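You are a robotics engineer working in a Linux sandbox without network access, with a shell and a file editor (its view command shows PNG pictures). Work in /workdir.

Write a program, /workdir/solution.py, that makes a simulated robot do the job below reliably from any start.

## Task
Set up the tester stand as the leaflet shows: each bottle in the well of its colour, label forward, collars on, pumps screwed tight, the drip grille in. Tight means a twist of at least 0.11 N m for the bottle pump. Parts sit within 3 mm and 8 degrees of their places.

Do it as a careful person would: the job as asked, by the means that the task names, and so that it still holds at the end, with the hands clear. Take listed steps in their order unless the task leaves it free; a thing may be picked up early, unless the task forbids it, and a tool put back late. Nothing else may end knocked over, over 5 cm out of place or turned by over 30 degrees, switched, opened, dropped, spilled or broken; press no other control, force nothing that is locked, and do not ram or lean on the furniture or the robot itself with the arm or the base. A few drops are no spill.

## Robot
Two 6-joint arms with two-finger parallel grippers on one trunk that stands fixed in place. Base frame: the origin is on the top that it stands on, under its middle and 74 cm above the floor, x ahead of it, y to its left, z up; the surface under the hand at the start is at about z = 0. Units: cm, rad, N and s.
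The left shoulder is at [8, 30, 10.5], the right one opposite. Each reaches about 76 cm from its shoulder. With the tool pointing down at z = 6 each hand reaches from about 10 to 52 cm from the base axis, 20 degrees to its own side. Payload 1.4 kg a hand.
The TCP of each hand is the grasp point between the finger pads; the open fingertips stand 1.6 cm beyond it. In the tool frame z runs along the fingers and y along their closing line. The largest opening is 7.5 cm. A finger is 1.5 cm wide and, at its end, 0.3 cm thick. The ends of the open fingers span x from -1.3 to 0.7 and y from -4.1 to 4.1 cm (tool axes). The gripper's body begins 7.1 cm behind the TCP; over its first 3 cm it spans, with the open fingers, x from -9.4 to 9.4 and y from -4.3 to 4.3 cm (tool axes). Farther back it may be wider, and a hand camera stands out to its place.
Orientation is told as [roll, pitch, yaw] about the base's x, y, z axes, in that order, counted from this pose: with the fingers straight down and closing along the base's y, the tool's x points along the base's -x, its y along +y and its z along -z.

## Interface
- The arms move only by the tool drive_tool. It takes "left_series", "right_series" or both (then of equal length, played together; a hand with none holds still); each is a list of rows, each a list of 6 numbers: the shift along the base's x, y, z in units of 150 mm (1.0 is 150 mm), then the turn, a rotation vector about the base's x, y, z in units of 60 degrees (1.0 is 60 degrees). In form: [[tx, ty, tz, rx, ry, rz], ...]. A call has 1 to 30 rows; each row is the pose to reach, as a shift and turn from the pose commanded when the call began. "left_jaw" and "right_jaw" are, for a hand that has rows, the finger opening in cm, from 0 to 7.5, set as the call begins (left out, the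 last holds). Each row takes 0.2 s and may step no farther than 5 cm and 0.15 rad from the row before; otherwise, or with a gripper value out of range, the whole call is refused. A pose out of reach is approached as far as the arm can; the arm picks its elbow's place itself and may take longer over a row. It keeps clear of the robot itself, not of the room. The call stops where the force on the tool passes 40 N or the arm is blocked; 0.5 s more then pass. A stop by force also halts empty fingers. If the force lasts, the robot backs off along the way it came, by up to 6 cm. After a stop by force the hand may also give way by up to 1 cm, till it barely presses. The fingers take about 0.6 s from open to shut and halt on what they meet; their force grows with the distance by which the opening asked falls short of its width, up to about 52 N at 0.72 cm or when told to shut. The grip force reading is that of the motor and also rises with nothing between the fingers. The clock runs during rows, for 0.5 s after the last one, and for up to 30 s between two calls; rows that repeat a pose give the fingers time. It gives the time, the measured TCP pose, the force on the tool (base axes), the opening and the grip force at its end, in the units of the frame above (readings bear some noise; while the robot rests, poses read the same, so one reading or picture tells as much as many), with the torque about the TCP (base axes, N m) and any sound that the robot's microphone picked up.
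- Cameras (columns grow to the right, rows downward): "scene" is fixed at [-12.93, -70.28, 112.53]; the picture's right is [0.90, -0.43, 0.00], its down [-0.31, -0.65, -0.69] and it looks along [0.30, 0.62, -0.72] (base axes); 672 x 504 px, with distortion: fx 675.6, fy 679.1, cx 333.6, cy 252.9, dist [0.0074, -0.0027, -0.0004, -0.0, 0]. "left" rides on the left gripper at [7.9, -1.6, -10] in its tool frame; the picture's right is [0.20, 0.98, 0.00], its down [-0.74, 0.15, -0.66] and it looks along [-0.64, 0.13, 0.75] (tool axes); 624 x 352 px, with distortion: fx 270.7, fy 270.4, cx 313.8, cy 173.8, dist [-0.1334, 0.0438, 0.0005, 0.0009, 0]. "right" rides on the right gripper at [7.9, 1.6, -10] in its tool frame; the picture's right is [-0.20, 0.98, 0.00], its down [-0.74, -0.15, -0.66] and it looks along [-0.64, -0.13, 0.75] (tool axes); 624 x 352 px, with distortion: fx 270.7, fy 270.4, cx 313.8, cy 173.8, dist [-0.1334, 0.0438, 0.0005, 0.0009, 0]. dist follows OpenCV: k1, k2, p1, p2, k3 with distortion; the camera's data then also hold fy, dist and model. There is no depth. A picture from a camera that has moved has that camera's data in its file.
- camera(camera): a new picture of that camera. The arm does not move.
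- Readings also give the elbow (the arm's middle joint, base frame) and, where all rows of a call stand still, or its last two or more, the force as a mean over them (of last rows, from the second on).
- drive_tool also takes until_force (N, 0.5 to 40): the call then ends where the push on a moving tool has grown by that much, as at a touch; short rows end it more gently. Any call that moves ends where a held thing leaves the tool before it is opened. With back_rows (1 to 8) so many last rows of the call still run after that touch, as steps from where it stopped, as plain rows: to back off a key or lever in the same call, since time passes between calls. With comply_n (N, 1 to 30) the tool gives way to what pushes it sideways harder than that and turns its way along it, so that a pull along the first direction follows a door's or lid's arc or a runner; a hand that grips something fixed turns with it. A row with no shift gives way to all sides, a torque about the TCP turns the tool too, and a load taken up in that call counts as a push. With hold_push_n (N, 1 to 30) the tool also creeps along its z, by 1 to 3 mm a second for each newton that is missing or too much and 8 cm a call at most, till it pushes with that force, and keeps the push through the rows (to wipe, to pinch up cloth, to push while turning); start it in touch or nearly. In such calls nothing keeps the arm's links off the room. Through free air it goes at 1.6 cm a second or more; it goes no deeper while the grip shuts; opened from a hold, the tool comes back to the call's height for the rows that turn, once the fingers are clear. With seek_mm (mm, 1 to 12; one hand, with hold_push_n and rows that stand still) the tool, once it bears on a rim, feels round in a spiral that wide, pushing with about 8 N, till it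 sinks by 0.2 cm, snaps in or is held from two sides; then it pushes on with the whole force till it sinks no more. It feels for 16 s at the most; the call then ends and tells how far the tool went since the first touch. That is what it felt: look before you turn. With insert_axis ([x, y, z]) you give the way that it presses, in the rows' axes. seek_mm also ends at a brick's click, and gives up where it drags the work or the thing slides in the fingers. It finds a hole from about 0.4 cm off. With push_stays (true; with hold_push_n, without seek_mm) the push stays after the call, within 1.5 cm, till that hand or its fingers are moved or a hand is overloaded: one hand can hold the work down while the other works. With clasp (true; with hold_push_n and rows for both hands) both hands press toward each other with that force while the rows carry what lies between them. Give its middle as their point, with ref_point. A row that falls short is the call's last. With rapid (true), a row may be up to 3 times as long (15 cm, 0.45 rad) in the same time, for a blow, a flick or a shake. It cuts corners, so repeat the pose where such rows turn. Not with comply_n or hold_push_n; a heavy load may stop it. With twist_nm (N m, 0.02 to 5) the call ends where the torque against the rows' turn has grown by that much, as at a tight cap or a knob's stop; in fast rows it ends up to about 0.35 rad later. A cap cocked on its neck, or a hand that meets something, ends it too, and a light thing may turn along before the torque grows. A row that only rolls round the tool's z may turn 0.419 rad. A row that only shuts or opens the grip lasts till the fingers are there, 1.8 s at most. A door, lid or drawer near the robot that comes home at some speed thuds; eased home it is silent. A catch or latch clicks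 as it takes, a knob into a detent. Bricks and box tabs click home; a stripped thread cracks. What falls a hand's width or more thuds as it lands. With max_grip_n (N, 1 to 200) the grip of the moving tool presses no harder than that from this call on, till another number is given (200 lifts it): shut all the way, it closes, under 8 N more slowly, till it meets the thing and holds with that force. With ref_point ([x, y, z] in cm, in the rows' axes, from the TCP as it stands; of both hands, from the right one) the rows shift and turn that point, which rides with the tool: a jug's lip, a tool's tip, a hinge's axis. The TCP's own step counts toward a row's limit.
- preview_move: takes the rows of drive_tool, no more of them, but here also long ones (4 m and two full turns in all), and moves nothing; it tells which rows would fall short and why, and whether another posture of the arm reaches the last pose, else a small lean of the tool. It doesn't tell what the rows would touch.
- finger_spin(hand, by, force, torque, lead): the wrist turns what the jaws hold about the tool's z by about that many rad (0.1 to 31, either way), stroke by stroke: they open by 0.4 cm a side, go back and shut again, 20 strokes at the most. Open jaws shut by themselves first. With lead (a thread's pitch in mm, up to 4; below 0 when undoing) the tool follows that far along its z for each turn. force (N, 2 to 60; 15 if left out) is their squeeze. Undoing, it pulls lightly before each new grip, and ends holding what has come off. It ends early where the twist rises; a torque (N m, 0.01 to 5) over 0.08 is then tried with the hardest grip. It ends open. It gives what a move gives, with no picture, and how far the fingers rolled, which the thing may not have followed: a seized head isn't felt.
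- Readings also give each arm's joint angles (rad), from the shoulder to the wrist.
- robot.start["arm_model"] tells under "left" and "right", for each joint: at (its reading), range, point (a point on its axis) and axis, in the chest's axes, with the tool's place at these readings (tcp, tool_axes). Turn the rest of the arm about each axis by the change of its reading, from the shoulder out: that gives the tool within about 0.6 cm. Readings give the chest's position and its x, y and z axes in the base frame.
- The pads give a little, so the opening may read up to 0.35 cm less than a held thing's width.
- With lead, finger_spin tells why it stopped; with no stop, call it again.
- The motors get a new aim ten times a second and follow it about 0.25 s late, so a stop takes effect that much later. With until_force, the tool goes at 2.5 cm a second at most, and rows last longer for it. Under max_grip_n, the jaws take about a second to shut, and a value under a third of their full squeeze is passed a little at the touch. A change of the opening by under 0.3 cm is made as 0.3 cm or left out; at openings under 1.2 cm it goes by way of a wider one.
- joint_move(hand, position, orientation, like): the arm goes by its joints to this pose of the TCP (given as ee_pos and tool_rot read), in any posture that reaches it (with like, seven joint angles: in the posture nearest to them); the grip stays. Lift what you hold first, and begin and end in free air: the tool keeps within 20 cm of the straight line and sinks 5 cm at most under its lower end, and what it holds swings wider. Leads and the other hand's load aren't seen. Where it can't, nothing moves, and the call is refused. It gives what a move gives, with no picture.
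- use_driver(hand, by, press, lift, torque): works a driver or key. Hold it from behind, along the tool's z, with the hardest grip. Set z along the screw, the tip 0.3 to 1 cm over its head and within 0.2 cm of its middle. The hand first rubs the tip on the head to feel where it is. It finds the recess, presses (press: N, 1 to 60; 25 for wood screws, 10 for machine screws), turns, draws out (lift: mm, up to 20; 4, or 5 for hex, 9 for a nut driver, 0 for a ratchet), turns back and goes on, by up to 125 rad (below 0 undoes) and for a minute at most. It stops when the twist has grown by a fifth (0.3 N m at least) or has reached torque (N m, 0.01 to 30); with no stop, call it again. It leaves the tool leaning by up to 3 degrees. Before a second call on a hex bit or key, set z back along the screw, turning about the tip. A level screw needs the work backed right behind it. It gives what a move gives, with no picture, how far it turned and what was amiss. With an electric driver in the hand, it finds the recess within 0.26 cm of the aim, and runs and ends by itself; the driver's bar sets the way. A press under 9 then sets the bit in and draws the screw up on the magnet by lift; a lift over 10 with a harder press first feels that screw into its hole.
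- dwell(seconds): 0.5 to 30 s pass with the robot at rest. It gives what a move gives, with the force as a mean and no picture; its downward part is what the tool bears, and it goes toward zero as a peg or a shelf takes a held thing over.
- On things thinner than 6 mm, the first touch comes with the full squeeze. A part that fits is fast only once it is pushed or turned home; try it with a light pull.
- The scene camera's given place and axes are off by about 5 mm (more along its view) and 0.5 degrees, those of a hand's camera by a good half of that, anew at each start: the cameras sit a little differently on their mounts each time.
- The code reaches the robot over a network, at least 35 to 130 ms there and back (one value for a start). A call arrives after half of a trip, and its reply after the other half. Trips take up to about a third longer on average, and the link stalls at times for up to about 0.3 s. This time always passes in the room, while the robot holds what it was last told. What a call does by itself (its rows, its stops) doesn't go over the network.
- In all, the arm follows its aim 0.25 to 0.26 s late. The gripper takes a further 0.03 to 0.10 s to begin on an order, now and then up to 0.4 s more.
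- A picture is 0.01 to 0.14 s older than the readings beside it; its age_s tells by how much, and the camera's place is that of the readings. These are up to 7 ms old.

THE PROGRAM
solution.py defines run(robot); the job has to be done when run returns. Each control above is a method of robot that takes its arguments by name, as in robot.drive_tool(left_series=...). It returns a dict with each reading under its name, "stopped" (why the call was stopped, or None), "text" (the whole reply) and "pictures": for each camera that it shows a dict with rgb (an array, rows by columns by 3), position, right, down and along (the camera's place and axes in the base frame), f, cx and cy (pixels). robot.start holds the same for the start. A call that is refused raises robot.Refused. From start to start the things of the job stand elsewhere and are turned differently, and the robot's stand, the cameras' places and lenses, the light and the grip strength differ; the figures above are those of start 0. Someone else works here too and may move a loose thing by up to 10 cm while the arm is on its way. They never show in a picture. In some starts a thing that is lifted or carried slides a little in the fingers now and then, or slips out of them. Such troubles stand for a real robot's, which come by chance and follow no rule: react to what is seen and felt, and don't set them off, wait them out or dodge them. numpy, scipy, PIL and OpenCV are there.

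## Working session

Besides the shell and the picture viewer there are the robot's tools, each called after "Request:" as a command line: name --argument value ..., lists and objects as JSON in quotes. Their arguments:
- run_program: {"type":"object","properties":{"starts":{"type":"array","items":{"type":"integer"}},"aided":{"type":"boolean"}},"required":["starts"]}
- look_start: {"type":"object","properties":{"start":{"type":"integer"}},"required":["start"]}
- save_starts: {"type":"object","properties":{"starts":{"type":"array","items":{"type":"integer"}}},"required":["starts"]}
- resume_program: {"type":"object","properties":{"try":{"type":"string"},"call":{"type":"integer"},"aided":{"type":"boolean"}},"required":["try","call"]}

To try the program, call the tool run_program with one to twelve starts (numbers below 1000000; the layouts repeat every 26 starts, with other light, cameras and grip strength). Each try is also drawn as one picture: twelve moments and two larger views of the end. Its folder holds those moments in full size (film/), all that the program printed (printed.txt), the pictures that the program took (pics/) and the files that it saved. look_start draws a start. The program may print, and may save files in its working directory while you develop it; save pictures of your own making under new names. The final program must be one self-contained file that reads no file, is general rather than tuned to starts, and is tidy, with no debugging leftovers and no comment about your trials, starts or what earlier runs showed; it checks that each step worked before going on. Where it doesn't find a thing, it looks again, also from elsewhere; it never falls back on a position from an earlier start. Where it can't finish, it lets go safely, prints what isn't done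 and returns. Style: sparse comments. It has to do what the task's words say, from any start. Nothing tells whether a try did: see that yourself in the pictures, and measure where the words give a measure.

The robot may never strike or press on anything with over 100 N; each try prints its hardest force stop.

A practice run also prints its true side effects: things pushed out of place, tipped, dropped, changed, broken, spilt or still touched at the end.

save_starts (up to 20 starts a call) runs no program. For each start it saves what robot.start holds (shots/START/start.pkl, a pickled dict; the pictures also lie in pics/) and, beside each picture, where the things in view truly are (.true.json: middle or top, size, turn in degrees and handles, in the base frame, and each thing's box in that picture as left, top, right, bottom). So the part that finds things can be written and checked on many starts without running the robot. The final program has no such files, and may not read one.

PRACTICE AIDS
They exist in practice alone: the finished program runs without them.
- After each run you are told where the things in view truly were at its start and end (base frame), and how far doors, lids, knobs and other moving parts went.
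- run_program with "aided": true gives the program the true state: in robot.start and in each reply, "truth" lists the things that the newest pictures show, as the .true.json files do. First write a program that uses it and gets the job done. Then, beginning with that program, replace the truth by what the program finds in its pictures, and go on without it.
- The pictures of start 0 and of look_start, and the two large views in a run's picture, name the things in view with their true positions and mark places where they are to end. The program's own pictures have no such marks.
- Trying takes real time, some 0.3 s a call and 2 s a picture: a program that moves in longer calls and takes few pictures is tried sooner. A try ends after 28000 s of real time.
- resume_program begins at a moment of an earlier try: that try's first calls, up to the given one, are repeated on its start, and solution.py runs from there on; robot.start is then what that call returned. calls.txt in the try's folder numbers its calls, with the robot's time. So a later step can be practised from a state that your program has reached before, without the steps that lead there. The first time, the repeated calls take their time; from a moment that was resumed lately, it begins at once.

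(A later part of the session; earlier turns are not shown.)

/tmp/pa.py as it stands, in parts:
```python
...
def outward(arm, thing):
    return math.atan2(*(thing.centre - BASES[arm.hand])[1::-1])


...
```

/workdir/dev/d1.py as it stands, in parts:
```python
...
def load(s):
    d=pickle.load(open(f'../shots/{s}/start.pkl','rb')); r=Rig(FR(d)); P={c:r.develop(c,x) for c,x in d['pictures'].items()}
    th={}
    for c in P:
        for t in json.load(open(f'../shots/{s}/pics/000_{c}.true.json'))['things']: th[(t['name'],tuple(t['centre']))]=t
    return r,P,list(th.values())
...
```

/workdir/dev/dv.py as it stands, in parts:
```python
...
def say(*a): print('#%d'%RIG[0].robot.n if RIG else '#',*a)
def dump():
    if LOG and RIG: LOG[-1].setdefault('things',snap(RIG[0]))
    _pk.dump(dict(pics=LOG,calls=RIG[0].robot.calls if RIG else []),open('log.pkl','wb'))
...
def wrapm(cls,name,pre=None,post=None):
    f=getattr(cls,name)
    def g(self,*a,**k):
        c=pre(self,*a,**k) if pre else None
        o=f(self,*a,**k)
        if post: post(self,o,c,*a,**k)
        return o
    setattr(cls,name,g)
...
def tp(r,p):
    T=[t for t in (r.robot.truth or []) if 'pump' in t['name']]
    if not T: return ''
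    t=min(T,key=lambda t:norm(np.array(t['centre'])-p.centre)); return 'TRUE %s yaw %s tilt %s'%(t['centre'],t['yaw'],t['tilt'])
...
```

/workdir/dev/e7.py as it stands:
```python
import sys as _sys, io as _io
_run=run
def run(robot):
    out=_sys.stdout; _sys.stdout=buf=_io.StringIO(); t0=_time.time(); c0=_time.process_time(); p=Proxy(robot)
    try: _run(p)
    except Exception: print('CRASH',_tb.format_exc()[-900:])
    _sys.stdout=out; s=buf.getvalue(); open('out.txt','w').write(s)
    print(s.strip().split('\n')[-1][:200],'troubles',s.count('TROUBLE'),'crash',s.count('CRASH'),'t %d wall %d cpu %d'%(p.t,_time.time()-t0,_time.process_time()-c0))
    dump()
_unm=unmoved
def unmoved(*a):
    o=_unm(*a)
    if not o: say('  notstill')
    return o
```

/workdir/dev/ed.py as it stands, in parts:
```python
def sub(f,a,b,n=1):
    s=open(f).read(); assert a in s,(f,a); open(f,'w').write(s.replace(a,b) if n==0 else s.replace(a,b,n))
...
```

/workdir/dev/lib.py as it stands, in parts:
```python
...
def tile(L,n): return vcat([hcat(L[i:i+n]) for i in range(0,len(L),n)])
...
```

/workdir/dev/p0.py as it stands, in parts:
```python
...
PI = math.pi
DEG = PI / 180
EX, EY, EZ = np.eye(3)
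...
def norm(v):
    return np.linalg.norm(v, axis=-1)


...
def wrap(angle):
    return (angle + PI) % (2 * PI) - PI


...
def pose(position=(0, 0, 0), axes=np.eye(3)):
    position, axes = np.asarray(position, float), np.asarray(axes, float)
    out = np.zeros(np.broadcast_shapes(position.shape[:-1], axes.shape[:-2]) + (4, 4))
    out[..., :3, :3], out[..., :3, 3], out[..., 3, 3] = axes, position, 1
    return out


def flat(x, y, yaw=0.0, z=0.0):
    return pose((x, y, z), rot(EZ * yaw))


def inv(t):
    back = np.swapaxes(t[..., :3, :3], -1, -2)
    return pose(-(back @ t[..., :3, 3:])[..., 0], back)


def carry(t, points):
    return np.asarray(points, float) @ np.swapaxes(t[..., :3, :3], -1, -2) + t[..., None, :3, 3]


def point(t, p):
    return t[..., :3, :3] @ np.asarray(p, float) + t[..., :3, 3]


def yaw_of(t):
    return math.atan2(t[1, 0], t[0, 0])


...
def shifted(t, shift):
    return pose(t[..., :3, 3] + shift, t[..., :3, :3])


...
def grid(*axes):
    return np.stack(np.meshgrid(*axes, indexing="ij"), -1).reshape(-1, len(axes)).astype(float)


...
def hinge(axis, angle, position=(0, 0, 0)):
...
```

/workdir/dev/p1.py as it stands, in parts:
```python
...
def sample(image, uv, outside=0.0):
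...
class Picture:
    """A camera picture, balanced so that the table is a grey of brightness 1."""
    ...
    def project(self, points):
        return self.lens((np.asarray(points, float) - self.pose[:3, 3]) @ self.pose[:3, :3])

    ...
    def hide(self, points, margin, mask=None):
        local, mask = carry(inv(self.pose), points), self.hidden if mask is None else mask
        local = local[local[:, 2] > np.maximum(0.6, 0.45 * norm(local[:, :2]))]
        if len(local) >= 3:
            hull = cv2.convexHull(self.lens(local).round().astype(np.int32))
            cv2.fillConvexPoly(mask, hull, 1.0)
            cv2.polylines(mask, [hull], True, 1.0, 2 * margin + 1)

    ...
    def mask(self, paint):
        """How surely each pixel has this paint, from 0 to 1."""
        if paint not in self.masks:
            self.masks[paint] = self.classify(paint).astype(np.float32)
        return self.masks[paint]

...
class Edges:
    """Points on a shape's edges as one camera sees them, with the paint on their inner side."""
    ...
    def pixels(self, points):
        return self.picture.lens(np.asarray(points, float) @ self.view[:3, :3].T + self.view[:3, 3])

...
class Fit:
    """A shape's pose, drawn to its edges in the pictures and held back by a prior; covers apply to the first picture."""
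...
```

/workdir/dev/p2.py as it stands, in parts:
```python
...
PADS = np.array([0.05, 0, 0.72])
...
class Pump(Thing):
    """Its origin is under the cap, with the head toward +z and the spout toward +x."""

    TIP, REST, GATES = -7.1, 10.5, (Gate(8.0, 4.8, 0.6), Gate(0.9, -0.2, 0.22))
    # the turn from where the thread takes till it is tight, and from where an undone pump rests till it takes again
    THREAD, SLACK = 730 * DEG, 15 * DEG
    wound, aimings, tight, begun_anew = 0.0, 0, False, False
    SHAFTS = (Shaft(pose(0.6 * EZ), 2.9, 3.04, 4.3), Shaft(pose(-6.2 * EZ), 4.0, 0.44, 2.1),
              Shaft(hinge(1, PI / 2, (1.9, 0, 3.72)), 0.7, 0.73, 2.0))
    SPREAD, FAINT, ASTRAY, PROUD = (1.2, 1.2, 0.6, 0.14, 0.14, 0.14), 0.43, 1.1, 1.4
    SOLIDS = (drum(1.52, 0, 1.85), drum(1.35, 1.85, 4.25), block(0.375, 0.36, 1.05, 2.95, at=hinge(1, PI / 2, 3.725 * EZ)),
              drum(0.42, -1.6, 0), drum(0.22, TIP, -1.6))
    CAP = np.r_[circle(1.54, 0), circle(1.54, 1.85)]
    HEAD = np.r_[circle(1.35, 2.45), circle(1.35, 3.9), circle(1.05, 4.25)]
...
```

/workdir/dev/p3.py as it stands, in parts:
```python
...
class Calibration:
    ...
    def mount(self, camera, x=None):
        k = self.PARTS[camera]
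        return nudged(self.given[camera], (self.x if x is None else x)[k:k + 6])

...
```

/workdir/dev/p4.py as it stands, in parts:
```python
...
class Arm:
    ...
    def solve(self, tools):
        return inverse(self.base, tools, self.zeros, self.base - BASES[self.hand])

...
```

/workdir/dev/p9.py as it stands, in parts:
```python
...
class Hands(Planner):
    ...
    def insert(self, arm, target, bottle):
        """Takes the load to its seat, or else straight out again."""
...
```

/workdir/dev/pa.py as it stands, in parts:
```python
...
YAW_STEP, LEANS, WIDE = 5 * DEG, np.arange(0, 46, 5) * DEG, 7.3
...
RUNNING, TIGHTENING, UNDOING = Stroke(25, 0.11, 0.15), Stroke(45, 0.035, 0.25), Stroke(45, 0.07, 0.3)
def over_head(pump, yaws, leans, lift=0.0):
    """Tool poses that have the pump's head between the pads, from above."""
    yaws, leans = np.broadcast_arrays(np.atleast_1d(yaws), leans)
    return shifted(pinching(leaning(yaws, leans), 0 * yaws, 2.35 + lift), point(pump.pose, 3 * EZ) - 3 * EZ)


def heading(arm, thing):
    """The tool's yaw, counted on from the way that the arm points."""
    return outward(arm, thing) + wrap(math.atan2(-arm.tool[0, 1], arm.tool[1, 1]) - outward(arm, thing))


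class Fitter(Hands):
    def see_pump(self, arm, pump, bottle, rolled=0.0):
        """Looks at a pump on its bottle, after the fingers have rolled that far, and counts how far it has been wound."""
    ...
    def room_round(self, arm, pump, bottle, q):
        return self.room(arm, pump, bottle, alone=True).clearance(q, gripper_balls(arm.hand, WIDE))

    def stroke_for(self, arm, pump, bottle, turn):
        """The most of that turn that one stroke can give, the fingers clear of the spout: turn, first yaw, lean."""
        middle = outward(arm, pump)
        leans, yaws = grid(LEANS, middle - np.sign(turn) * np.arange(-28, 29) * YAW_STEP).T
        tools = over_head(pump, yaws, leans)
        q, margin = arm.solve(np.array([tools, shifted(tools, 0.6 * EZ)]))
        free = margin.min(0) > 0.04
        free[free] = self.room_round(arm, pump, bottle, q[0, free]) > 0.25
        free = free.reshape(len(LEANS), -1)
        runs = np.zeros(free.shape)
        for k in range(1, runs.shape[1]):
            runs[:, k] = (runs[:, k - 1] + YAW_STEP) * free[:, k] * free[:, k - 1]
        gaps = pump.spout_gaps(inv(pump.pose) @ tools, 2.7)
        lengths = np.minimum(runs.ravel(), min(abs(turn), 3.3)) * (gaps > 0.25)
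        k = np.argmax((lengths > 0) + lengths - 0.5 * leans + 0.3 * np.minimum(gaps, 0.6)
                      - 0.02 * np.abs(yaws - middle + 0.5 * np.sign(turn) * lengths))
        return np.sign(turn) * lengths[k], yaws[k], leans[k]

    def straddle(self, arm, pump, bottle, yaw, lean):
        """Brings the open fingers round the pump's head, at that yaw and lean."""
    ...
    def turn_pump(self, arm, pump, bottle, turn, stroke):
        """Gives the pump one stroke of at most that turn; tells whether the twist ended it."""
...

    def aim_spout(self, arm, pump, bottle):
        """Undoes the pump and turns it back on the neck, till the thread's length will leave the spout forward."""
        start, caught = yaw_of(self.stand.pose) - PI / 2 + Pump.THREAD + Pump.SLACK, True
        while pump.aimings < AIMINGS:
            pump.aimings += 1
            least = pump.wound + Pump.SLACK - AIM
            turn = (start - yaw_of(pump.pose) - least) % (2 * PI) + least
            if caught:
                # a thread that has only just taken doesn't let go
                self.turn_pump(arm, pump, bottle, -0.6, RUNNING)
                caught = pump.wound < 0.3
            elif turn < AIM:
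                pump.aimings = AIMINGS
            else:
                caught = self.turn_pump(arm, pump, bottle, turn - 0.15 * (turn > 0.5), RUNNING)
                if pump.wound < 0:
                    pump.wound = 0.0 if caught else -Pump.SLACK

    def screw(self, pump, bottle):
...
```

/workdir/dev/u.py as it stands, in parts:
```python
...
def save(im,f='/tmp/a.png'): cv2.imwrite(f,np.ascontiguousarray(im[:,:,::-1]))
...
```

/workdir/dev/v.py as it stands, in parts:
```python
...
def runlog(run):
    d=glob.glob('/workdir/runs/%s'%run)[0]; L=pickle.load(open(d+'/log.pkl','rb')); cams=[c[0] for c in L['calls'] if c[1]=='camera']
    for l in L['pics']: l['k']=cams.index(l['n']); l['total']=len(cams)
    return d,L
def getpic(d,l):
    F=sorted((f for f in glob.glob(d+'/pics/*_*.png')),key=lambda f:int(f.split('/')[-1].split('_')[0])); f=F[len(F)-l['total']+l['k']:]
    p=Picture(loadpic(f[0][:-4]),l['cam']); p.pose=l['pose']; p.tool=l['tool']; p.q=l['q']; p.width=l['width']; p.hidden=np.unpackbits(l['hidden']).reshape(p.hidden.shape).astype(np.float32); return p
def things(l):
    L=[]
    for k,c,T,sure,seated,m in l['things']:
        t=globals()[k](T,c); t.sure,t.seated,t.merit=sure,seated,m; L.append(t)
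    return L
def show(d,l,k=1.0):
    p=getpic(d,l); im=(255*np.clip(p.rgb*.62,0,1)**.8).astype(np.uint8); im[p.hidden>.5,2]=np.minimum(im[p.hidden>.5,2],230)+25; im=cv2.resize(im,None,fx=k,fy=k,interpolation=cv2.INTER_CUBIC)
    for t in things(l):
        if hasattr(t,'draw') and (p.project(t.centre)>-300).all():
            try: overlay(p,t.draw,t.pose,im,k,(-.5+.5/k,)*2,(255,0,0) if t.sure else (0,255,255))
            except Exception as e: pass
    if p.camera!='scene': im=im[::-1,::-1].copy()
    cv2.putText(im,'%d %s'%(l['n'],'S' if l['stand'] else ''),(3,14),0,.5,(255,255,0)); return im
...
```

```bash
cd /workdir/dev; sed -n 1,328p p1.py
```

```text
# ---------------------------------------------------------------- pictures

# hue and its spread in degrees, least saturation, least brightness
PAINTS = {"purple": (44, 17, 0.13, 0.05), "pink": (10, 16, 0.13, 0.4), "orange": (-61, 12, 0.42, 0.3),
          "yellow": (-82, 9, 0.36, 0.35), "green": (-128, 18, 0.26, 0.2), "blue": (150, 18, 0.22, 0.2)}
COLOURS = ("blue", "orange", "green", "pink")


def ramp(x, width):
    return np.clip(0.5 + x / width, 0, 1)


def sample(image, uv, outside=0.0):
    uv = np.asarray(uv, np.float32)
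    flat_uv = uv.reshape(-1, 2)
    count = len(flat_uv)
    padded = np.zeros((count // 1024 + 1, 1024, 2), np.float32)
    padded.reshape(-1, 2)[:count] = flat_uv
    out = cv2.remap(image, padded, None, cv2.INTER_LINEAR, borderValue=(outside,) * 3)
    return out.reshape((-1,) + image.shape[2:])[:count].reshape(uv.shape[:-1] + image.shape[2:])


class Picture:
    """A camera picture, balanced so that the table is a grey of brightness 1."""

    def __init__(self, data, camera="scene", cast=None):
        self.raw, self.camera = np.asarray(data["rgb"]), camera
        u, _, v = np.linalg.svd(np.array([data["right"], data["down"], data["along"]], float).T)
        self.given = pose(data["position"], u @ v)
        self.pose, self.q, self.width, self.tool = self.given, np.zeros(6), 0.0, None
        self.focal = np.array([data["f"], data.get("fy", data["f"])], float)
        self.centre = np.array([data["cx"], data["cy"]], float) - 0.5
        self.dist = np.array(data.get("dist", np.zeros(5)), float)
        self.hidden = np.zeros(self.raw.shape[:2], np.float32)
        self.cast, self.masks = cast, {}

    def lens(self, local):
        depth = np.maximum(local[..., 2], 0.5)
        x, y = np.clip(local[..., 0] / depth, -3, 3), np.clip(local[..., 1] / depth, -3, 3)
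        k1, k2, p1, p2, k3 = self.dist
        r = x * x + y * y
        g = 1 + r * (k1 + r * (k2 + r * k3))
        uv = np.stack([x * g + 2 * p1 * x * y + p2 * (r + 2 * x * x),
                       y * g + p1 * (r + 2 * y * y) + 2 * p2 * x * y], -1) * self.focal + self.centre
        return np.where(local[..., 2:] > 0.5, uv, -1e3)

    def project(self, points):
        return self.lens((np.asarray(points, float) - self.pose[:3, 3]) @ self.pose[:3, :3])

    def rays(self, uv):
        (fx, fy), (cx, cy) = self.focal, self.centre
        xy = cv2.undistortPoints(np.asarray(uv, float).reshape(-1, 1, 2),
                                 np.array([[fx, 0, cx], [0, fy, cy], [0, 0, 1]]), self.dist)[:, 0]
        return unit(np.c_[xy, np.ones(len(xy))] @ self.pose[:3, :3].T)

    def on_level(self, uv, z):
        rays = self.rays(uv)
        return self.pose[:3, 3] + rays * ((z - self.pose[2, 3]) / np.minimum(rays[:, 2], -1e-3))[:, None]

    def scale(self, points):
        """Pixels to a centimetre there."""
        way = points - self.pose[:3, 3]
        return self.focal[0] / norm(way) / np.maximum(unit(way) @ self.pose[:3, 2], 0.6) ** 0.8

    def shows(self, uv):
        return sample(self.hidden, uv, 1.0) < 0.01

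    def hide(self, points, margin, mask=None):
        local, mask = carry(inv(self.pose), points), self.hidden if mask is None else mask
        local = local[local[:, 2] > np.maximum(0.6, 0.45 * norm(local[:, :2]))]
        if len(local) >= 3:
            hull = cv2.convexHull(self.lens(local).round().astype(np.int32))
            cv2.fillConvexPoly(mask, hull, 1.0)
            cv2.polylines(mask, [hull], True, 1.0, 2 * margin + 1)

    def hide_balls(self, balls, margin):
        for ball in balls:
            across = axes_from(ball[:3] - self.pose[:3, 3], EX + 0.3 * EY)
            if angle_between(across[:, 2], self.pose[:3, 2]) < 1.2:
                self.hide(ball[:3] + circle(1.08 * ball[3], 0, 8) @ across.T, margin)

    @cached_property
    def white(self):
        soft = cv2.blur(self.raw, (5, 5)).astype(np.float32)
        uv = self.project(grid(np.arange(8, 56, 1.0), np.arange(-50, 50, 1.0), [0]))
        for pixels in (sample(soft, uv[self.shows(uv)]), soft[::4, ::4].reshape(-1, 3)):
            cast = np.array([1.02, 1.0, 0.94]) if self.cast is None else self.cast
            level = pixels / cast + 1
            grey = pixels[(level.max(1) < 1.17 * level.min(1)) & (pixels[:, 1] > 75)]
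            if len(grey) > 100:
                return np.median(grey, 0) if self.cast is None else np.median(grey[:, 1]) * cast
        return 135 * cast

    @cached_property
    def rgb(self):
        return cv2.GaussianBlur((self.raw / self.white).astype(np.float32), (0, 0), 0.6)

    @cached_property
    def light(self):
        return self.rgb.mean(2)

    @cached_property
    def ridges(self):
        """High on edges that run across the picture, whatever their contrast."""
        slope = np.abs(np.gradient(cv2.GaussianBlur(np.log(self.light + 0.05), (0, 0), 1), axis=0))
        slope /= slope + 0.02
        return slope - cv2.blur(slope, (1, 11))

    def tint(self, haze):
        """Hue and saturation; more haze leaves dark pixels less of their colour."""
        log = np.log(cv2.GaussianBlur(self.rgb, (0, 0), 0.5) + haze)
        a, b = log[..., 0] - log[..., 1], log[..., 2] - log[..., 1]
        return np.arctan2(b, a) / DEG, np.hypot(a, b)

    @cached_property
    def chroma(self):
        return self.tint(0.046)

    def mask(self, paint):
        """How surely each pixel has this paint, from 0 to 1."""
        if paint not in self.masks:
            self.masks[paint] = self.classify(paint).astype(np.float32)
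        return self.masks[paint]

    def classify(self, paint):
        hue, saturation = self.tint(0.012) if paint.startswith("any") else self.chroma
        if paint.split()[-1] in PAINTS:
            middle, spread, least, dimmest = PAINTS[paint.split()[-1]]
            off = np.abs((hue - middle + 180) % 360 - 180)
            pure = ramp(spread - off, 8) * ramp(saturation - least, 0.6 * least)
            if paint.startswith("any"):
                faint = ramp(saturation - 0.45 * least - 0.008 / (self.light + 0.01), 0.4 * least)
                return 0.5 * pure + 0.5 * ramp(spread + 6 - off, 12) * faint
            return pure * ramp(self.rgb.max(2) - dimmest, 0.5 * dimmest)
        if paint == "tag":
            return np.max([self.mask(c) for c in COLOURS], 0) * ramp(self.light - 0.5, 0.2)
        if paint == "black":
            return ramp(0.5 - self.light, 0.3) * ramp(0.22 - saturation, 0.14)
        if paint == "ink":
            return np.maximum(-1.5 * np.log(self.light + 0.05) - 0.25, 0) * ramp(0.25 - saturation, 0.14)
        if paint == "dark":
            return ramp(0.6 - self.light, 0.7)
        if paint in ("shade", "shine"):
            return np.log(self.light + 0.05) * (1.5 if paint == "shine" else -1.1)
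        if paint in ("white", "pale"):
            size = 9 if self.camera == "scene" else 21
            floor = cv2.morphologyEx(self.light, cv2.MORPH_OPEN, np.ones((size, size)))
            plain = ramp(0.16 - saturation, 0.1)
            if paint == "pale":
                return ramp(self.light / (floor + 0.01) - 1.1, 0.16) * ramp(self.light - 0.55, 0.3) * plain
            return ramp(self.light - floor - 0.13, 0.2) * ramp(self.light - 0.9, 0.3) * plain
        if paint == "grey":
            return ramp(0.8 - self.light, 0.3) * ramp(self.light - 0.35, 0.15) * ramp(0.17 - saturation, 0.1)
        if paint == "table":
            return ramp(0.3 - np.abs(self.light - 1.02), 0.1) * ramp(0.11 - saturation, 0.04)
        raise KeyError(paint)


# ---------------------------------------------------------------- fitting shapes to pictures

class Covers:
    """Solids that hide what lies behind them."""

    def __init__(self, solids):
        self.back = inv(np.array([s.frame for s in solids]).reshape(-1, 4, 4))
        self.half = np.array([s.half - 0.1 * s.radius * (EX + EY) + 0.15 for s in solids]).reshape(-1, 1, 3)

    def block(self, eye, points):
        start = carry(self.back, [eye])
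        way = carry(self.back, points - 0.45 * unit(points - eye)) - start + 1e-9
        a, b = (-self.half - start) / way, (self.half - start) / way
        enter, leave = np.minimum(a, b).max(2), np.maximum(a, b).min(2)
        return ((enter < leave) & (enter < 1) & (leave > 0)).any(0)


class Edges:
    """Points on a shape's edges as one camera sees them, with the paint on their inner side."""

    def __init__(self, picture, view):
        self.picture, self.view = picture, view
        self.eye = inv(view)[:3, 3]
        self.parts = []

    def pixels(self, points):
        return self.picture.lens(np.asarray(points, float) @ self.view[:3, :3].T + self.view[:3, 3])

    def hull(self, cloud):
        cloud = np.asarray(cloud, float)
        local = carry(self.view, cloud)
        xy = local[:, :2] / np.maximum(local[:, 2:], 0.5)
        return cloud[cv2.convexHull((300 * xy).astype(np.float32), returnPoints=False)[:, 0]]

    def within(self, corners, uv, margin=0.0):
        ends = self.pixels(corners)
        along = unit(np.roll(ends, -1, 0) - ends)
        offset = uv[:, None] - ends
        depth = along[:, 0] * offset[..., 1] - along[:, 1] * offset[..., 0]
        return (depth >= -margin).all(1)

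    def outline(self, cloud, paint, spacing=0.4, behind=(), inside=(), hole=False, keep=None, weight=1.0):
        """The outline of a convex piece, where the pieces in behind don't cover it."""
        corners = self.hull(cloud)
        sides = np.roll(corners, -1, 0) - corners
        ends = np.cumsum(norm(sides))
        at = np.arange(0.5 * spacing, ends[-1], spacing)
        k = np.searchsorted(ends, at)
        along = unit(sides[k])
        points = corners[k] + sides[k] - along * (ends[k] - at)[:, None]
        uv = self.pixels(points)
        tangent = unit(self.pixels(points + 0.05 * along) - uv)
        normals = np.c_[tangent[:, 1], -tangent[:, 0]] * (-1 if hole else 1)
        good = np.ones(len(points), bool) if keep is None else keep(points)
        for other in behind:
            good &= ~self.within(self.hull(other), uv, 1.0)
        for other in inside:
            good &= self.within(self.hull(other), uv)
        self.parts.append((paint, points[good], normals[good], weight))

    def line(self, start, end, inner, paint, spacing=0.4, weight=1.0):
        """A straight edge; inner is any point on its painted side."""
        start, end = np.asarray(start, float), np.asarray(end, float)
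        count = max(1, round(norm(end - start) / spacing))
        points = start + (end - start) * ((np.arange(count) + 0.5) / count)[:, None]
        uv = self.pixels(points)
        tangent = unit(self.pixels(points + 0.05 * unit(end - start)) - uv)
        normals = np.c_[tangent[:, 1], -tangent[:, 0]]
        side = np.sign(np.sum(normals * (uv - self.pixels(points + 0.05 * unit(inner - points))), 1))
        self.parts.append((paint, points, normals * side[:, None], weight))

    def rectangles(self, centres, x, y, paint):
        """Level rectangles with half sizes x and y."""
        marks = np.r_[grid([-x, x], [-0.6 * y, 0, 0.6 * y], [0]), grid([0], [-y, y], [0])]
        outward = np.tile(np.r_[np.repeat([-EX, EX], 3, 0), [-EY, EY]], (len(centres), 1))
        points = (centres[:, None] + marks).reshape(-1, 3)
        uv = self.pixels(points)
        tangent = unit(self.pixels(points + 0.05 * np.cross(outward, EZ)) - uv)
        normals = np.c_[tangent[:, 1], -tangent[:, 0]]
        normals *= np.sign(np.sum(normals * (self.pixels(points + 0.05 * outward) - uv), 1))[:, None]
        for ends in (False, True):
            pick = (outward[:, 1] != 0) == ends
            self.parts.append((paint, points[pick], normals[pick], 2.0 if ends else 0.5))

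    def include(self, draw, place, weight, visible):
        """The edges of another shape that stands at that place, as far as visible(eye, points) lets them through."""
        other = Edges(self.picture, self.view @ place)
        draw(other)
        for paint, points, normals, own in other.parts:
            good = visible(self.eye, carry(place, points))
            self.parts.append((paint, carry(place, points)[good], normals[good], own * weight))

    def search(self, reach, covers=None):
        """Looks across each edge for where it is in the picture: points, normals, pixels, weights."""
        t = np.arange(-reach - 2, reach + 2.01, 0.5)
        found, self.expected, self.total = [], 0.0, 0.0
        for paint, points, normals, weight in self.parts:
            self.total += weight * len(points)
            uv = self.pixels(points)
            good = self.picture.shows(uv + 2 * normals) & self.picture.shows(uv - 2 * normals)
            if covers and good.any():
                good &= ~covers.block(self.picture.pose[:3, 3], carry(self.picture.pose @ self.view, points))
            if not good.any():
                continue
            points, normals, uv = points[good], normals[good], uv[good]
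            self.expected += weight * len(points)
            line = uv[:, None] + normals[:, None] * t[:, None]
            rgb, member = sample(self.picture.rgb, line), sample(self.picture.mask(paint), line)
            clear = self.picture.shows(line)
            slope = norm(rgb[:, 2:] - rgb[:, :-2])
            change = np.clip(member[:, :-8] - member[:, 8:], 0, 1) * (clear[:, :-8] & clear[:, 8:])
            peak = (slope[:, 3:-3] >= slope[:, 2:-4]) & (slope[:, 3:-3] >= slope[:, 4:-2])
            score = peak * change * np.sqrt(slope[:, 3:-3]) * np.exp(-0.5 * (t[4:-4] / reach) ** 2)
            k, row = score.argmax(1), np.arange(len(uv))
            before, top, after = slope[row, k + 2], slope[row, k + 3], slope[row, k + 4]
            fine = 0.25 * (after - before) / np.maximum(2 * top - before - after, 1e-6)
            sure = np.clip(2.5 * change[row, k] - 0.25, 0, 1) * np.clip(top / 0.05, 0, 1) * peak[row, k]
            found.append((points, normals, uv + normals * (t[k + 4] + np.clip(fine, -0.5, 0.5))[:, None],
                          sure * weight))
        return [np.concatenate(column) for column in zip(*found)]


def displaced(t, d):
    """The pose shifted, and turned about its own origin, in the base's axes."""
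    return pose(t[:3, 3] + d[:3], rot(d[3:]) @ t[:3, :3])


def displacement(a, b):
    turn = rotvec(b[..., :3, :3] @ np.swapaxes(a[..., :3, :3], -1, -2))
    return np.concatenate([b[..., :3, 3] - a[..., :3, 3], turn], -1)


class Fit:
    """A shape's pose, drawn to its edges in the pictures and held back by a prior; covers apply to the first picture."""

    def __init__(self, draw, start, pictures, spread, reaches, prior=None, covers=None):
        spread = np.asarray(spread, float)
        stiffness = np.linalg.inv(np.diag(spread ** 2) if spread.ndim == 1 else spread)
        prior = start if prior is None else prior
        self.pose = start
        for reach in reaches:
            matches, self.expected, total = [], 0.0, 0.0
            for picture in pictures:
                edges = Edges(picture, inv(picture.pose) @ self.pose)
                draw(edges)
                found = edges.search(reach, covers if picture is pictures[0] else None)
                self.expected, total = self.expected + edges.expected, total + edges.total
                if found:
                    matches.append((picture, *found))
            for _ in range(3):
                self.information, pull, self.support = np.zeros((6, 6)), np.zeros(6), 0.0
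                for picture, points, normals, targets, weights in matches:
                    lever = points @ self.pose[:3, :3].T
                    uv = picture.project(lever + self.pose[:3, 3] + 0.01 * np.eye(4)[:, None, 1:])
                    miss = np.sum((uv[0] - targets) * normals, 1)
                    slope = np.sum((uv[1:] - uv[0]) * normals, 2).T / 0.01
                    rows = np.c_[slope, np.cross(lever, slope)]
                    grain = np.maximum(0.9, 0.065 * picture.scale(lever + self.pose[:3, 3]))
                    scale = np.maximum(0.9 * grain, reach / 3)
                    trust = weights / (1 + (miss / scale) ** 2) / scale ** 2
                    self.information += rows.T @ (rows * trust[:, None])
                    pull += rows.T @ (trust * miss)
                    self.support += np.sum(weights * np.exp(-0.5 * (miss / grain) ** 2))
                off = displacement(prior, self.pose)
                self.pose = displaced(self.pose, -np.linalg.solve(self.information + stiffness, pull + stiffness @ off))
        self.quality, self.share = self.support / max(self.expected, 1.0), self.expected / max(total, 1.0)
        self.covariance = np.linalg.inv(self.information + stiffness)
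        self.strain = math.sqrt(off @ stiffness @ off)
```

```bash
cd /workdir/dev; cat > /tmp/z1.py <<'EOF'
from v import *
ims=[]
for run,n in (('049_start3037',414),('049_start3037',557),('049_start3037',481),('049_start3049',575),('049_start3046',568),('049_start3039',509)):
    d,L=runlog(run)
    l=min(L['pics'],key=lambda l:abs(l['n']-n)); 
    p=getpic(d,l); T=things(l); pumps=[t for t in T if isinstance(t,Pump) and t.seated]
    pu=min(pumps,key=lambda t:norm(t.centre-l['tool'][:3,3]))
    c=p.project(point(pu.pose,3*EZ)).round().astype(int)
    im=show(d,l,4.0)[::-1,::-1]
    im=np.pad(im,((400,400),(400,400),(0,0)))
    cr=im[4*c[1]+400-260:4*c[1]+400+260,4*c[0]+400-300:4*c[0]+400+300].copy()
    cv2.putText(cr,'%s %d'%(run[-4:],l['n']),(3,20),0,.7,(255,255,0))
    ims.append(cr)
save(tile(ims,3))
EOF
PYTHONPATH=.:$PYTHONPATH python /tmp/z1.py
```

```text
(no output)
```

View /tmp/a.png

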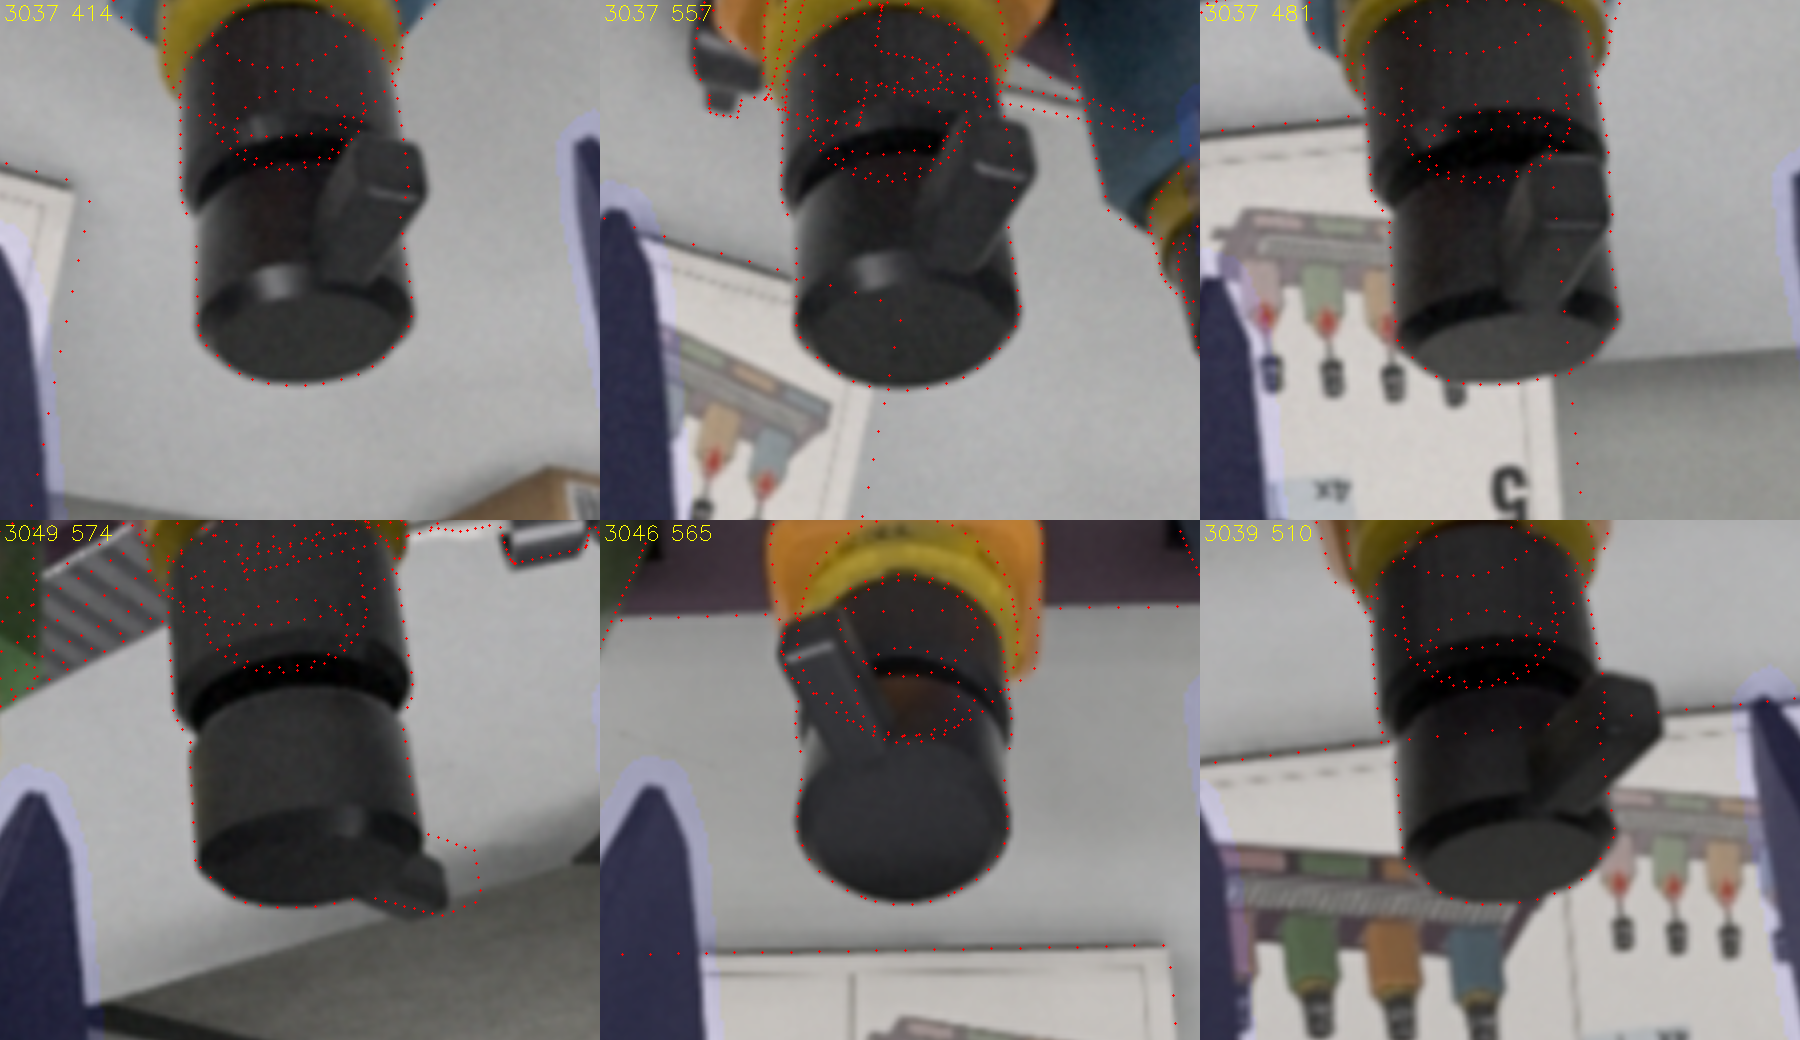

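```bash
cd /workdir/dev; cat > /tmp/z2.py <<'EOF'
from v import *
import sys
part=int(sys.argv[1]); out=[]
for d in sorted(glob.glob('/workdir/runs/049_*'))[part::2]:
    d,L=runlog(d.split('/')[-1]); rng=np.random.default_rng(1)
    for l in L['pics']:
        if l['cam']=='scene' or not l['truth'] or 'things' not in l: continue
        T=things(l); pumps=[t for t in T if isinstance(t,Pump) and t.seated]
        if not pumps: continue
        pu=min(pumps,key=lambda t:norm(t.centre-l['tool'][:3,3]))
        if norm(point(l['tool'],PADS)-point(pu.pose,3*EZ))>1.5 or l['width']<6: continue
        if rng.random()>0.55: continue
        TT=[t for t in l['truth'] if 'pump' in t['name']]
        if not TT: continue
        t=min(TT,key=lambda t:norm(np.array(t['centre'])-pu.centre))
        if norm((np.array(t['centre'])-pu.centre)[:2])>2: continue
        p=getpic(d,l)
        true=(t['yaw']-90)*DEG
        f=Fit(pu.draw,pu.pose,[p],(0.3,0.3,0.4,0.02,0.02,0.02),(10,6,3,2))
        if f.quality<0.3: continue
        place=f.pose@flat(0,0,wrap(true-yaw_of(f.pose)))
        q=Picture.__new__(Picture); q.__dict__.update({k:v for k,v in p.__dict__.items() if k in('pose','focal','centre','dist','camera')})
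        out.append(dict(run=d[-4:],n=l['n'],place=place,pic=q,black=(p.mask('black')*255).astype(np.uint8),hidden=np.packbits(p.hidden>.5),others=[o.pose for o in T if isinstance(o,Pump) and o is not pu],q=f.quality))
pickle.dump(out,open('/tmp/sp%d.pkl'%part,'wb')); print(len(out))
EOF
(PYTHONPATH=.:$PYTHONPATH timeout 550 python /tmp/z2.py 0 & PYTHONPATH=.:$PYTHONPATH timeout 550 python /tmp/z2.py 1; wait); grep -n "spout_turn" p?.py
```

```text
302
314
p5.py:256:def spout_turn(picture, place, others):
p7.py:81:            turn = spout_turn(picture, thing.pose, apart)
pa.py:35:            pump.pose = rough.pose @ flat(0, 0, spout_turn(picture, rough.pose, set(self.of_kind(Pump)) - {pump}))
pb.py:98:                turn = spout_turn(picture, place, set(self.of_kind(Pump)) - {thing})
```

```bash
cd /workdir/dev; sed -n 70,90p p7.py; cat > /tmp/z3.py <<'EOF'
from lib import *
import types
D=pickle.load(open('/tmp/sp0.pkl','rb'))+pickle.load(open('/tmp/sp1.pkl','rb'))
def mk(e):
    p=e['pic']; b=e['black'].astype(np.float32)/255; p.masks={'black':b}; p.hidden=np.unpackbits(e['hidden']).reshape(b.shape).astype(np.float32); return p
def new(picture,place,others,gain=0.25,sig=0.2,m=1,xs=np.linspace(1.5,2.85,8),ys=(-0.32,0,0.32),floor=-4):
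    edges, turns = Edges(picture, inv(picture.pose) @ place), np.arange(-90, 90) * 2 * DEG
    uv = edges.pixels(carry(hinge(2, turns), grid(xs, ys, [3.4, 4.05]))).reshape(-1, 2)
    mask = picture.hidden.copy()
    picture.hide(carry(place, np.r_[Pump.HEAD, Pump.CAP]), m, mask)
    for other in others:
        picture.hide(carry(other.pose, np.r_[Pump.SPOUT, Pump.HEAD, Pump.CAP]), 3, mask)
    scores = ((sample(picture.mask("black"), uv) - 0.5) * (sample(mask, uv, 1.0) < 0.01)).reshape(len(turns), -1).mean(1)
    odds=gain*48*scores+np.maximum(-0.5*(turns/sig)**2,floor)
    near=np.abs(wrap(turns-turns[odds.argmax()]))<0.35
    return float(np.angle((np.exp(odds-odds.max())*near)@np.exp(1j*turns)))
def test(f,sd=10,**k):
    rng=np.random.default_rng(0); R=[]
    for e in D:
        p=mk(e); off=rng.normal()*sd*DEG; pl=e['place']@flat(0,0,off)
        t=f(p,pl,[types.SimpleNamespace(pose=o) for o in e['others']],**k)
        eye=point(inv(e['place']),p.pose[:3,3])
        R.append((wrap(off+t)/DEG,abs(math.atan2(eye[1],eye[0]))/DEG,off/DEG))
    R=np.array(R); s=''
    for a,b in ((0,15),(15,30),(30,45),(45,70),(70,120),(120,140),(140,160),(160,181)):
        r=np.abs(R[(R[:,1]>=a)&(R[:,1]<b),0])
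        s+=' | %d n%d %.1f %.0f %d'%(a,len(r),np.median(r),np.percentile(r,90),(r>25).sum()) if len(r) else ''
    print(f.__name__,k,s); return R
if __name__=='__main__':
    test(spout_turn)
    for g in (0.25,0.6,1.5):
        for fl in (-4,-9): test(new,gain=g,floor=fl)
EOF
PYTHONPATH=.:$PYTHONPATH python /tmp/z3.py
```

```text
    def read_label(self, bottle, picture):
        """Tells whether the bottle turns out to stand the other way round."""
        evidence = min(bottle.label, 3.0) + label_evidence(picture, bottle, self.covers(bottle))
        bottle.pose, bottle.label = bottle.pose @ flat(0, 0, PI * (evidence < 0)), abs(evidence)
        return evidence < 0

    def judge(self, thing, fit, picture):
        """Reads a bottle's label or a pump's spout, and tells whether the picture leaves no doubt about the thing."""
        scale = picture.scale(thing.centre)
        if isinstance(thing, Pump) and scale > 11 and fit.quality > 0.4:
            apart = [t for t in self.of_kind(Pump) if t.sure and norm(t.centre - thing.centre) > 2.5]
            turn = spout_turn(picture, thing.pose, apart)
            if abs(turn) > 0.35:
                other = Fit(thing.draw, thing.pose @ flat(0, 0, turn), [picture], thing.spread + JITTER, (3, 2, 2),
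                            covers=self.covers(thing))
                if other.support * thing.odds(other.pose) > (fit.support + 5) * thing.odds(thing.pose):
                    thing.pose = other.pose
        if isinstance(thing, Bottle) and scale > 6.5 and fit.quality > 0.5:
            self.read_label(thing, picture)
        if isinstance(thing, Grille):
            return (fit.quality > 0.55 and fit.share > 0.4 and scale > 7
spout_turn {}  | 0 n157 6.4 15 2 | 15 n148 6.7 15 1 | 30 n78 4.8 15 1 | 45 n10 1.2 2 0 | 120 n45 3.5 11 1 | 140 n87 1.4 13 0 | 160 n91 1.1 14 1
new {'gain': 0.25, 'floor': -4}  | 0 n157 4.9 14 6 | 15 n148 3.9 13 3 | 30 n78 2.7 6 2 | 45 n10 1.0 4 0 | 120 n45 2.3 8 1 | 140 n87 1.7 6 0 | 160 n91 1.5 7 0
new {'gain': 0.25, 'floor': -9}  | 0 n157 4.7 13 0 | 15 n148 3.9 13 1 | 30 n78 2.7 6 1 | 45 n10 1.0 4 0 | 120 n45 2.3 8 1 | 140 n87 1.7 6 0 | 160 n91 1.5 8 0
new {'gain': 0.6, 'floor': -4}  | 0 n157 4.3 17 13 | 15 n148 3.9 15 6 | 30 n78 1.7 5 3 | 45 n10 1.4 2 0 | 120 n45 2.1 7 0 | 140 n87 1.2 5 1 | 160 n91 0.8 8 1
new {'gain': 0.6, 'floor': -9}  | 0 n157 4.3 14 7 | 15 n148 4.0 14 4 | 30 n78 1.6 5 2 | 45 n10 1.4 2 0 | 120 n45 2.1 7 0 | 140 n87 1.2 5 0 | 160 n91 0.8 5 0
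new {'gain': 1.5, 'floor': -4}  | 0 n157 5.0 63 19 | 15 n148 4.0 18 11 | 30 n78 1.7 4 4 | 45 n10 1.4 2 0 | 120 n45 2.0 7 0 | 140 n87 1.1 3 3 | 160 n91 0.7 8 5
new {'gain': 1.5, 'floor': -9}  | 0 n157 4.8 17 14 | 15 n148 3.8 14 7 | 30 n78 1.7 4 2 | 45 n10 1.4 2 0 | 120 n45 2.0 7 0 | 140 n87 1.1 3 2 | 160 n91 0.7 6 1
```

```bash
cd /workdir/dev; cat > /tmp/z4.py <<'EOF'
import sys; sys.path.insert(0,'/tmp')
from z3 import *
def hyb(picture, place, others,gain=25,sig=0.2):
    edges, turns = Edges(picture, inv(picture.pose) @ place), np.arange(-90, 90) * 2 * DEG
    uv = edges.pixels(carry(hinge(2, turns), grid(np.linspace(1.5, 2.8, 6), [-0.3, 0, 0.3], [3.45, 4.0]))).reshape(-1, 2)
    mask = picture.hidden.copy()
    picture.hide(carry(place, np.r_[Pump.HEAD, Pump.CAP]), 2, mask)
    for other in others:
        picture.hide(carry(other.pose, np.r_[Pump.SPOUT, Pump.HEAD, Pump.CAP]), 3, mask)
    scores = ((sample(picture.mask("black"), uv) - 0.5) * (sample(mask, uv, 1.0) < 0.01)).reshape(len(turns), -1).mean(1)
    near = np.abs(turns) < 0.35
    odds = gain*scores-0.5*(turns/sig)**2
    if scores[near].max() < -0.05 or (scores[near].max() < 0.5 * scores.max() and scores[len(turns) // 2] < -0.1):
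        near = np.abs(wrap(turns - turns[scores.argmax()])) < 0.35
        odds=gain*scores
    return float(np.angle((np.exp(odds)*near) @ np.exp(1j * turns)))
for sd in (0,6,14):
    print(sd); test(spout_turn,sd)
    for g in (20,35):
        test(hyb,sd,gain=g)
EOF
PYTHONPATH=.:$PYTHONPATH python /tmp/z4.py; grep -n "mount\|CAMERA" p[2-8].py | head -20
```

```text
0
spout_turn {}  | 0 n157 0.0 0 0 | 15 n148 0.0 0 0 | 30 n78 0.0 1 0 | 45 n10 0.7 3 0 | 120 n45 1.8 6 0 | 140 n87 0.2 1 0 | 160 n91 0.0 1 0
hyb {'gain': 20}  | 0 n157 1.1 2 0 | 15 n148 3.3 4 0 | 30 n78 1.2 3 0 | 45 n10 1.1 2 0 | 120 n45 2.1 4 0 | 140 n87 0.9 2 0 | 160 n91 0.5 3 0
hyb {'gain': 35}  | 0 n157 1.5 3 0 | 15 n148 3.8 5 0 | 30 n78 0.9 3 0 | 45 n10 1.1 2 0 | 120 n45 2.2 5 0 | 140 n87 0.9 3 0 | 160 n91 0.5 3 0
6
spout_turn {}  | 0 n157 3.8 9 0 | 15 n148 4.1 9 0 | 30 n78 3.1 9 0 | 45 n10 1.1 3 0 | 120 n45 3.5 6 0 | 140 n87 1.3 8 0 | 160 n91 1.3 9 0
hyb {'gain': 20}  | 0 n157 3.0 8 0 | 15 n148 3.1 8 0 | 30 n78 1.5 4 0 | 45 n10 1.1 2 0 | 120 n45 2.5 6 0 | 140 n87 1.0 4 0 | 160 n91 0.8 5 0
hyb {'gain': 35}  | 0 n157 2.8 8 0 | 15 n148 3.5 9 0 | 30 n78 1.3 4 0 | 45 n10 1.3 2 0 | 120 n45 2.9 5 0 | 140 n87 0.9 4 0 | 160 n91 0.7 5 0
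14
spout_turn {}  | 0 n157 9.0 21 6 | 15 n148 9.2 21 12 | 30 n78 5.2 20 4 | 45 n10 1.0 5 1 | 120 n45 4.0 11 1 | 140 n87 1.5 18 3 | 160 n91 1.6 19 0
hyb {'gain': 20}  | 0 n157 6.5 18 4 | 15 n148 5.1 21 9 | 30 n78 2.9 9 4 | 45 n10 0.7 4 0 | 120 n45 3.1 9 1 | 140 n87 1.3 13 2 | 160 n91 1.1 10 0
hyb {'gain': 35}  | 0 n157 6.0 17 3 | 15 n148 4.8 20 9 | 30 n78 1.7 7 3 | 45 n10 1.2 2 0 | 120 n45 3.1 9 1 | 140 n87 1.1 11 2 | 160 n91 0.8 7 0
p3.py:6:    """The cameras' true mounts, the arms' true zeros and bases, and the stand's place, from pictures."""
p3.py:21:    def mount(self, camera, x=None):
p3.py:43:            return self.mount(camera, x) + np.zeros(np.shape(q)[:-1] + (4, 4))
p3.py:44:        return forward(self.base(camera, x), q + self.zeros(camera, x)) @ self.mount(camera, x)
p3.py:64:        """Finds the camera's mount from pictures of the open, empty fingers."""
p6.py:72:            mount = Picture(data).given
p6.py:73:            self.calibration.given[camera] = inv(self.arms[camera].shown) @ mount if camera in HANDS else mount
p6.py:111:            picture.q, picture.width, picture.pose = arm.reading, arm.width, self.calibration.mount(camera)
p6.py:163:            picture.tool = picture.pose @ inv(self.calibration.mount(camera))
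p7.py:194:            cameras = forward(arm.base, pool) @ self.calibration.mount(arm.hand)
p7.py:291:            blank.hidden, blank.pose = np.zeros_like(blank.hidden), self.calibration.mount(hand)
```

```bash
cd /workdir/dev; cat > /tmp/e.py <<'EOF'
from ed import *
sub('pa.py','''    def stroke_for(self, arm, pump, bottle, turn):
        """The most of that turn that one stroke can give, the fingers clear of the spout: turn, first yaw, lean."""
        middle = outward(arm, pump)
        leans, yaws = grid(LEANS, middle - np.sign(turn) * np.arange(-28, 29) * YAW_STEP).T
        tools = over_head(pump, yaws, leans)
        q, margin = arm.solve(np.array([tools, shifted(tools, 0.6 * EZ)]))
        free = margin.min(0) > 0.04
        free[free] = self.room_round(arm, pump, bottle, q[0, free]) > 0.25
        free = free.reshape(len(LEANS), -1)
''','''    def poses_round(self, arm, pump, bottle, sense):
        """The tool's leans, yaws and poses round the pump's head, and which of them are free."""
        leans, yaws = grid(LEANS, outward(arm, pump) + sense * np.arange(-28, 29) * YAW_STEP).T
        tools = over_head(pump, yaws, leans)
        q, margin = arm.solve(np.array([tools, shifted(tools, 0.6 * EZ)]))
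        free = margin.min(0) > 0.04
        free[free] = self.room_round(arm, pump, bottle, q[0, free]) > 0.25
        return leans, yaws, tools, free

    def stroke_for(self, arm, pump, bottle, turn):
        """The most of that turn that one stroke can give, the fingers clear of the spout: turn, first yaw, lean."""
        leans, yaws, tools, free = self.poses_round(arm, pump, bottle, -np.sign(turn))
        free = free.reshape(len(LEANS), -1)
''')
sub('pa.py',"- 0.02 * np.abs(yaws - middle + 0.5","- 0.02 * np.abs(yaws - outward(arm, pump) + 0.5")
sub('pa.py','''    def aim_spout(self''','''    def sight_spout(self, arm, pump, bottle):
        """Looks at the spout from its side, where it stands out from the head."""
        leans, yaws, tools, free = self.poses_round(arm, pump, bottle, 1)
        x, y, _ = (inv(pump.pose) @ tools @ self.calibration.mount(arm.hand))[:, :3, 3].T
        costs = np.abs(np.abs(np.arctan2(y, x)) - 1.05) + 0.3 * leans + 0.1 * np.abs(yaws - heading(arm, pump))
        if free.any():
            k = np.argmin(np.where(free, costs, np.inf))
            self.straddle(arm, pump, bottle, yaws[k], leans[k])
            self.see_pump(arm, pump, bottle)

    def aim_spout(self''')
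sub('pa.py','''                caught = self.turn_pump(arm, pump, bottle, turn - 0.15 * (turn > 0.5), RUNNING)
                if pump.wound < 0:
                    pump.wound = 0.0 if caught else -Pump.SLACK
''','''                caught = self.turn_pump(arm, pump, bottle, turn - 0.25 * (turn > 0.6), RUNNING)
                if pump.wound < 0:
                    if not caught and abs(wrap(start - yaw_of(pump.pose))) < 0.6:
                        self.sight_spout(arm, pump, bottle)
                    pump.wound = 0.0 if caught else -Pump.SLACK
''')
sub('p2.py',"730 * DEG, 15 * DEG","730 * DEG, 16 * DEG")
EOF
PYTHONPATH=.:$PYTHONPATH python /tmp/e.py; cat >> dv.py <<'EOF'
wrapm(Fitter,'sight_spout',None,lambda s,o,c,a,p,b:say('  turn',a.hand[0],'1','0.1','Sight','wound %.0f'%(p.wound/DEG),'seen %.0f'%(wrap(yaw_of(p.pose)+PI/2)/DEG),tp(s,p)))
EOF
awk 'length>124' p?.py; ./mk.sh dv.py e7.py; timeout 500 python smoke.py 39 22 | tail -3
```

```text
[ 43.607 -16.566   0.   ] -46.932988172651186 [63.964  5.624  0.406] [('blue bottle', np.False_), ('pink bottle', np.False_), ('collar', np.False_), ('collar', np.False_), ('collar', np.False_), ('pump', False), ('grille', np.False_)]
enough
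```

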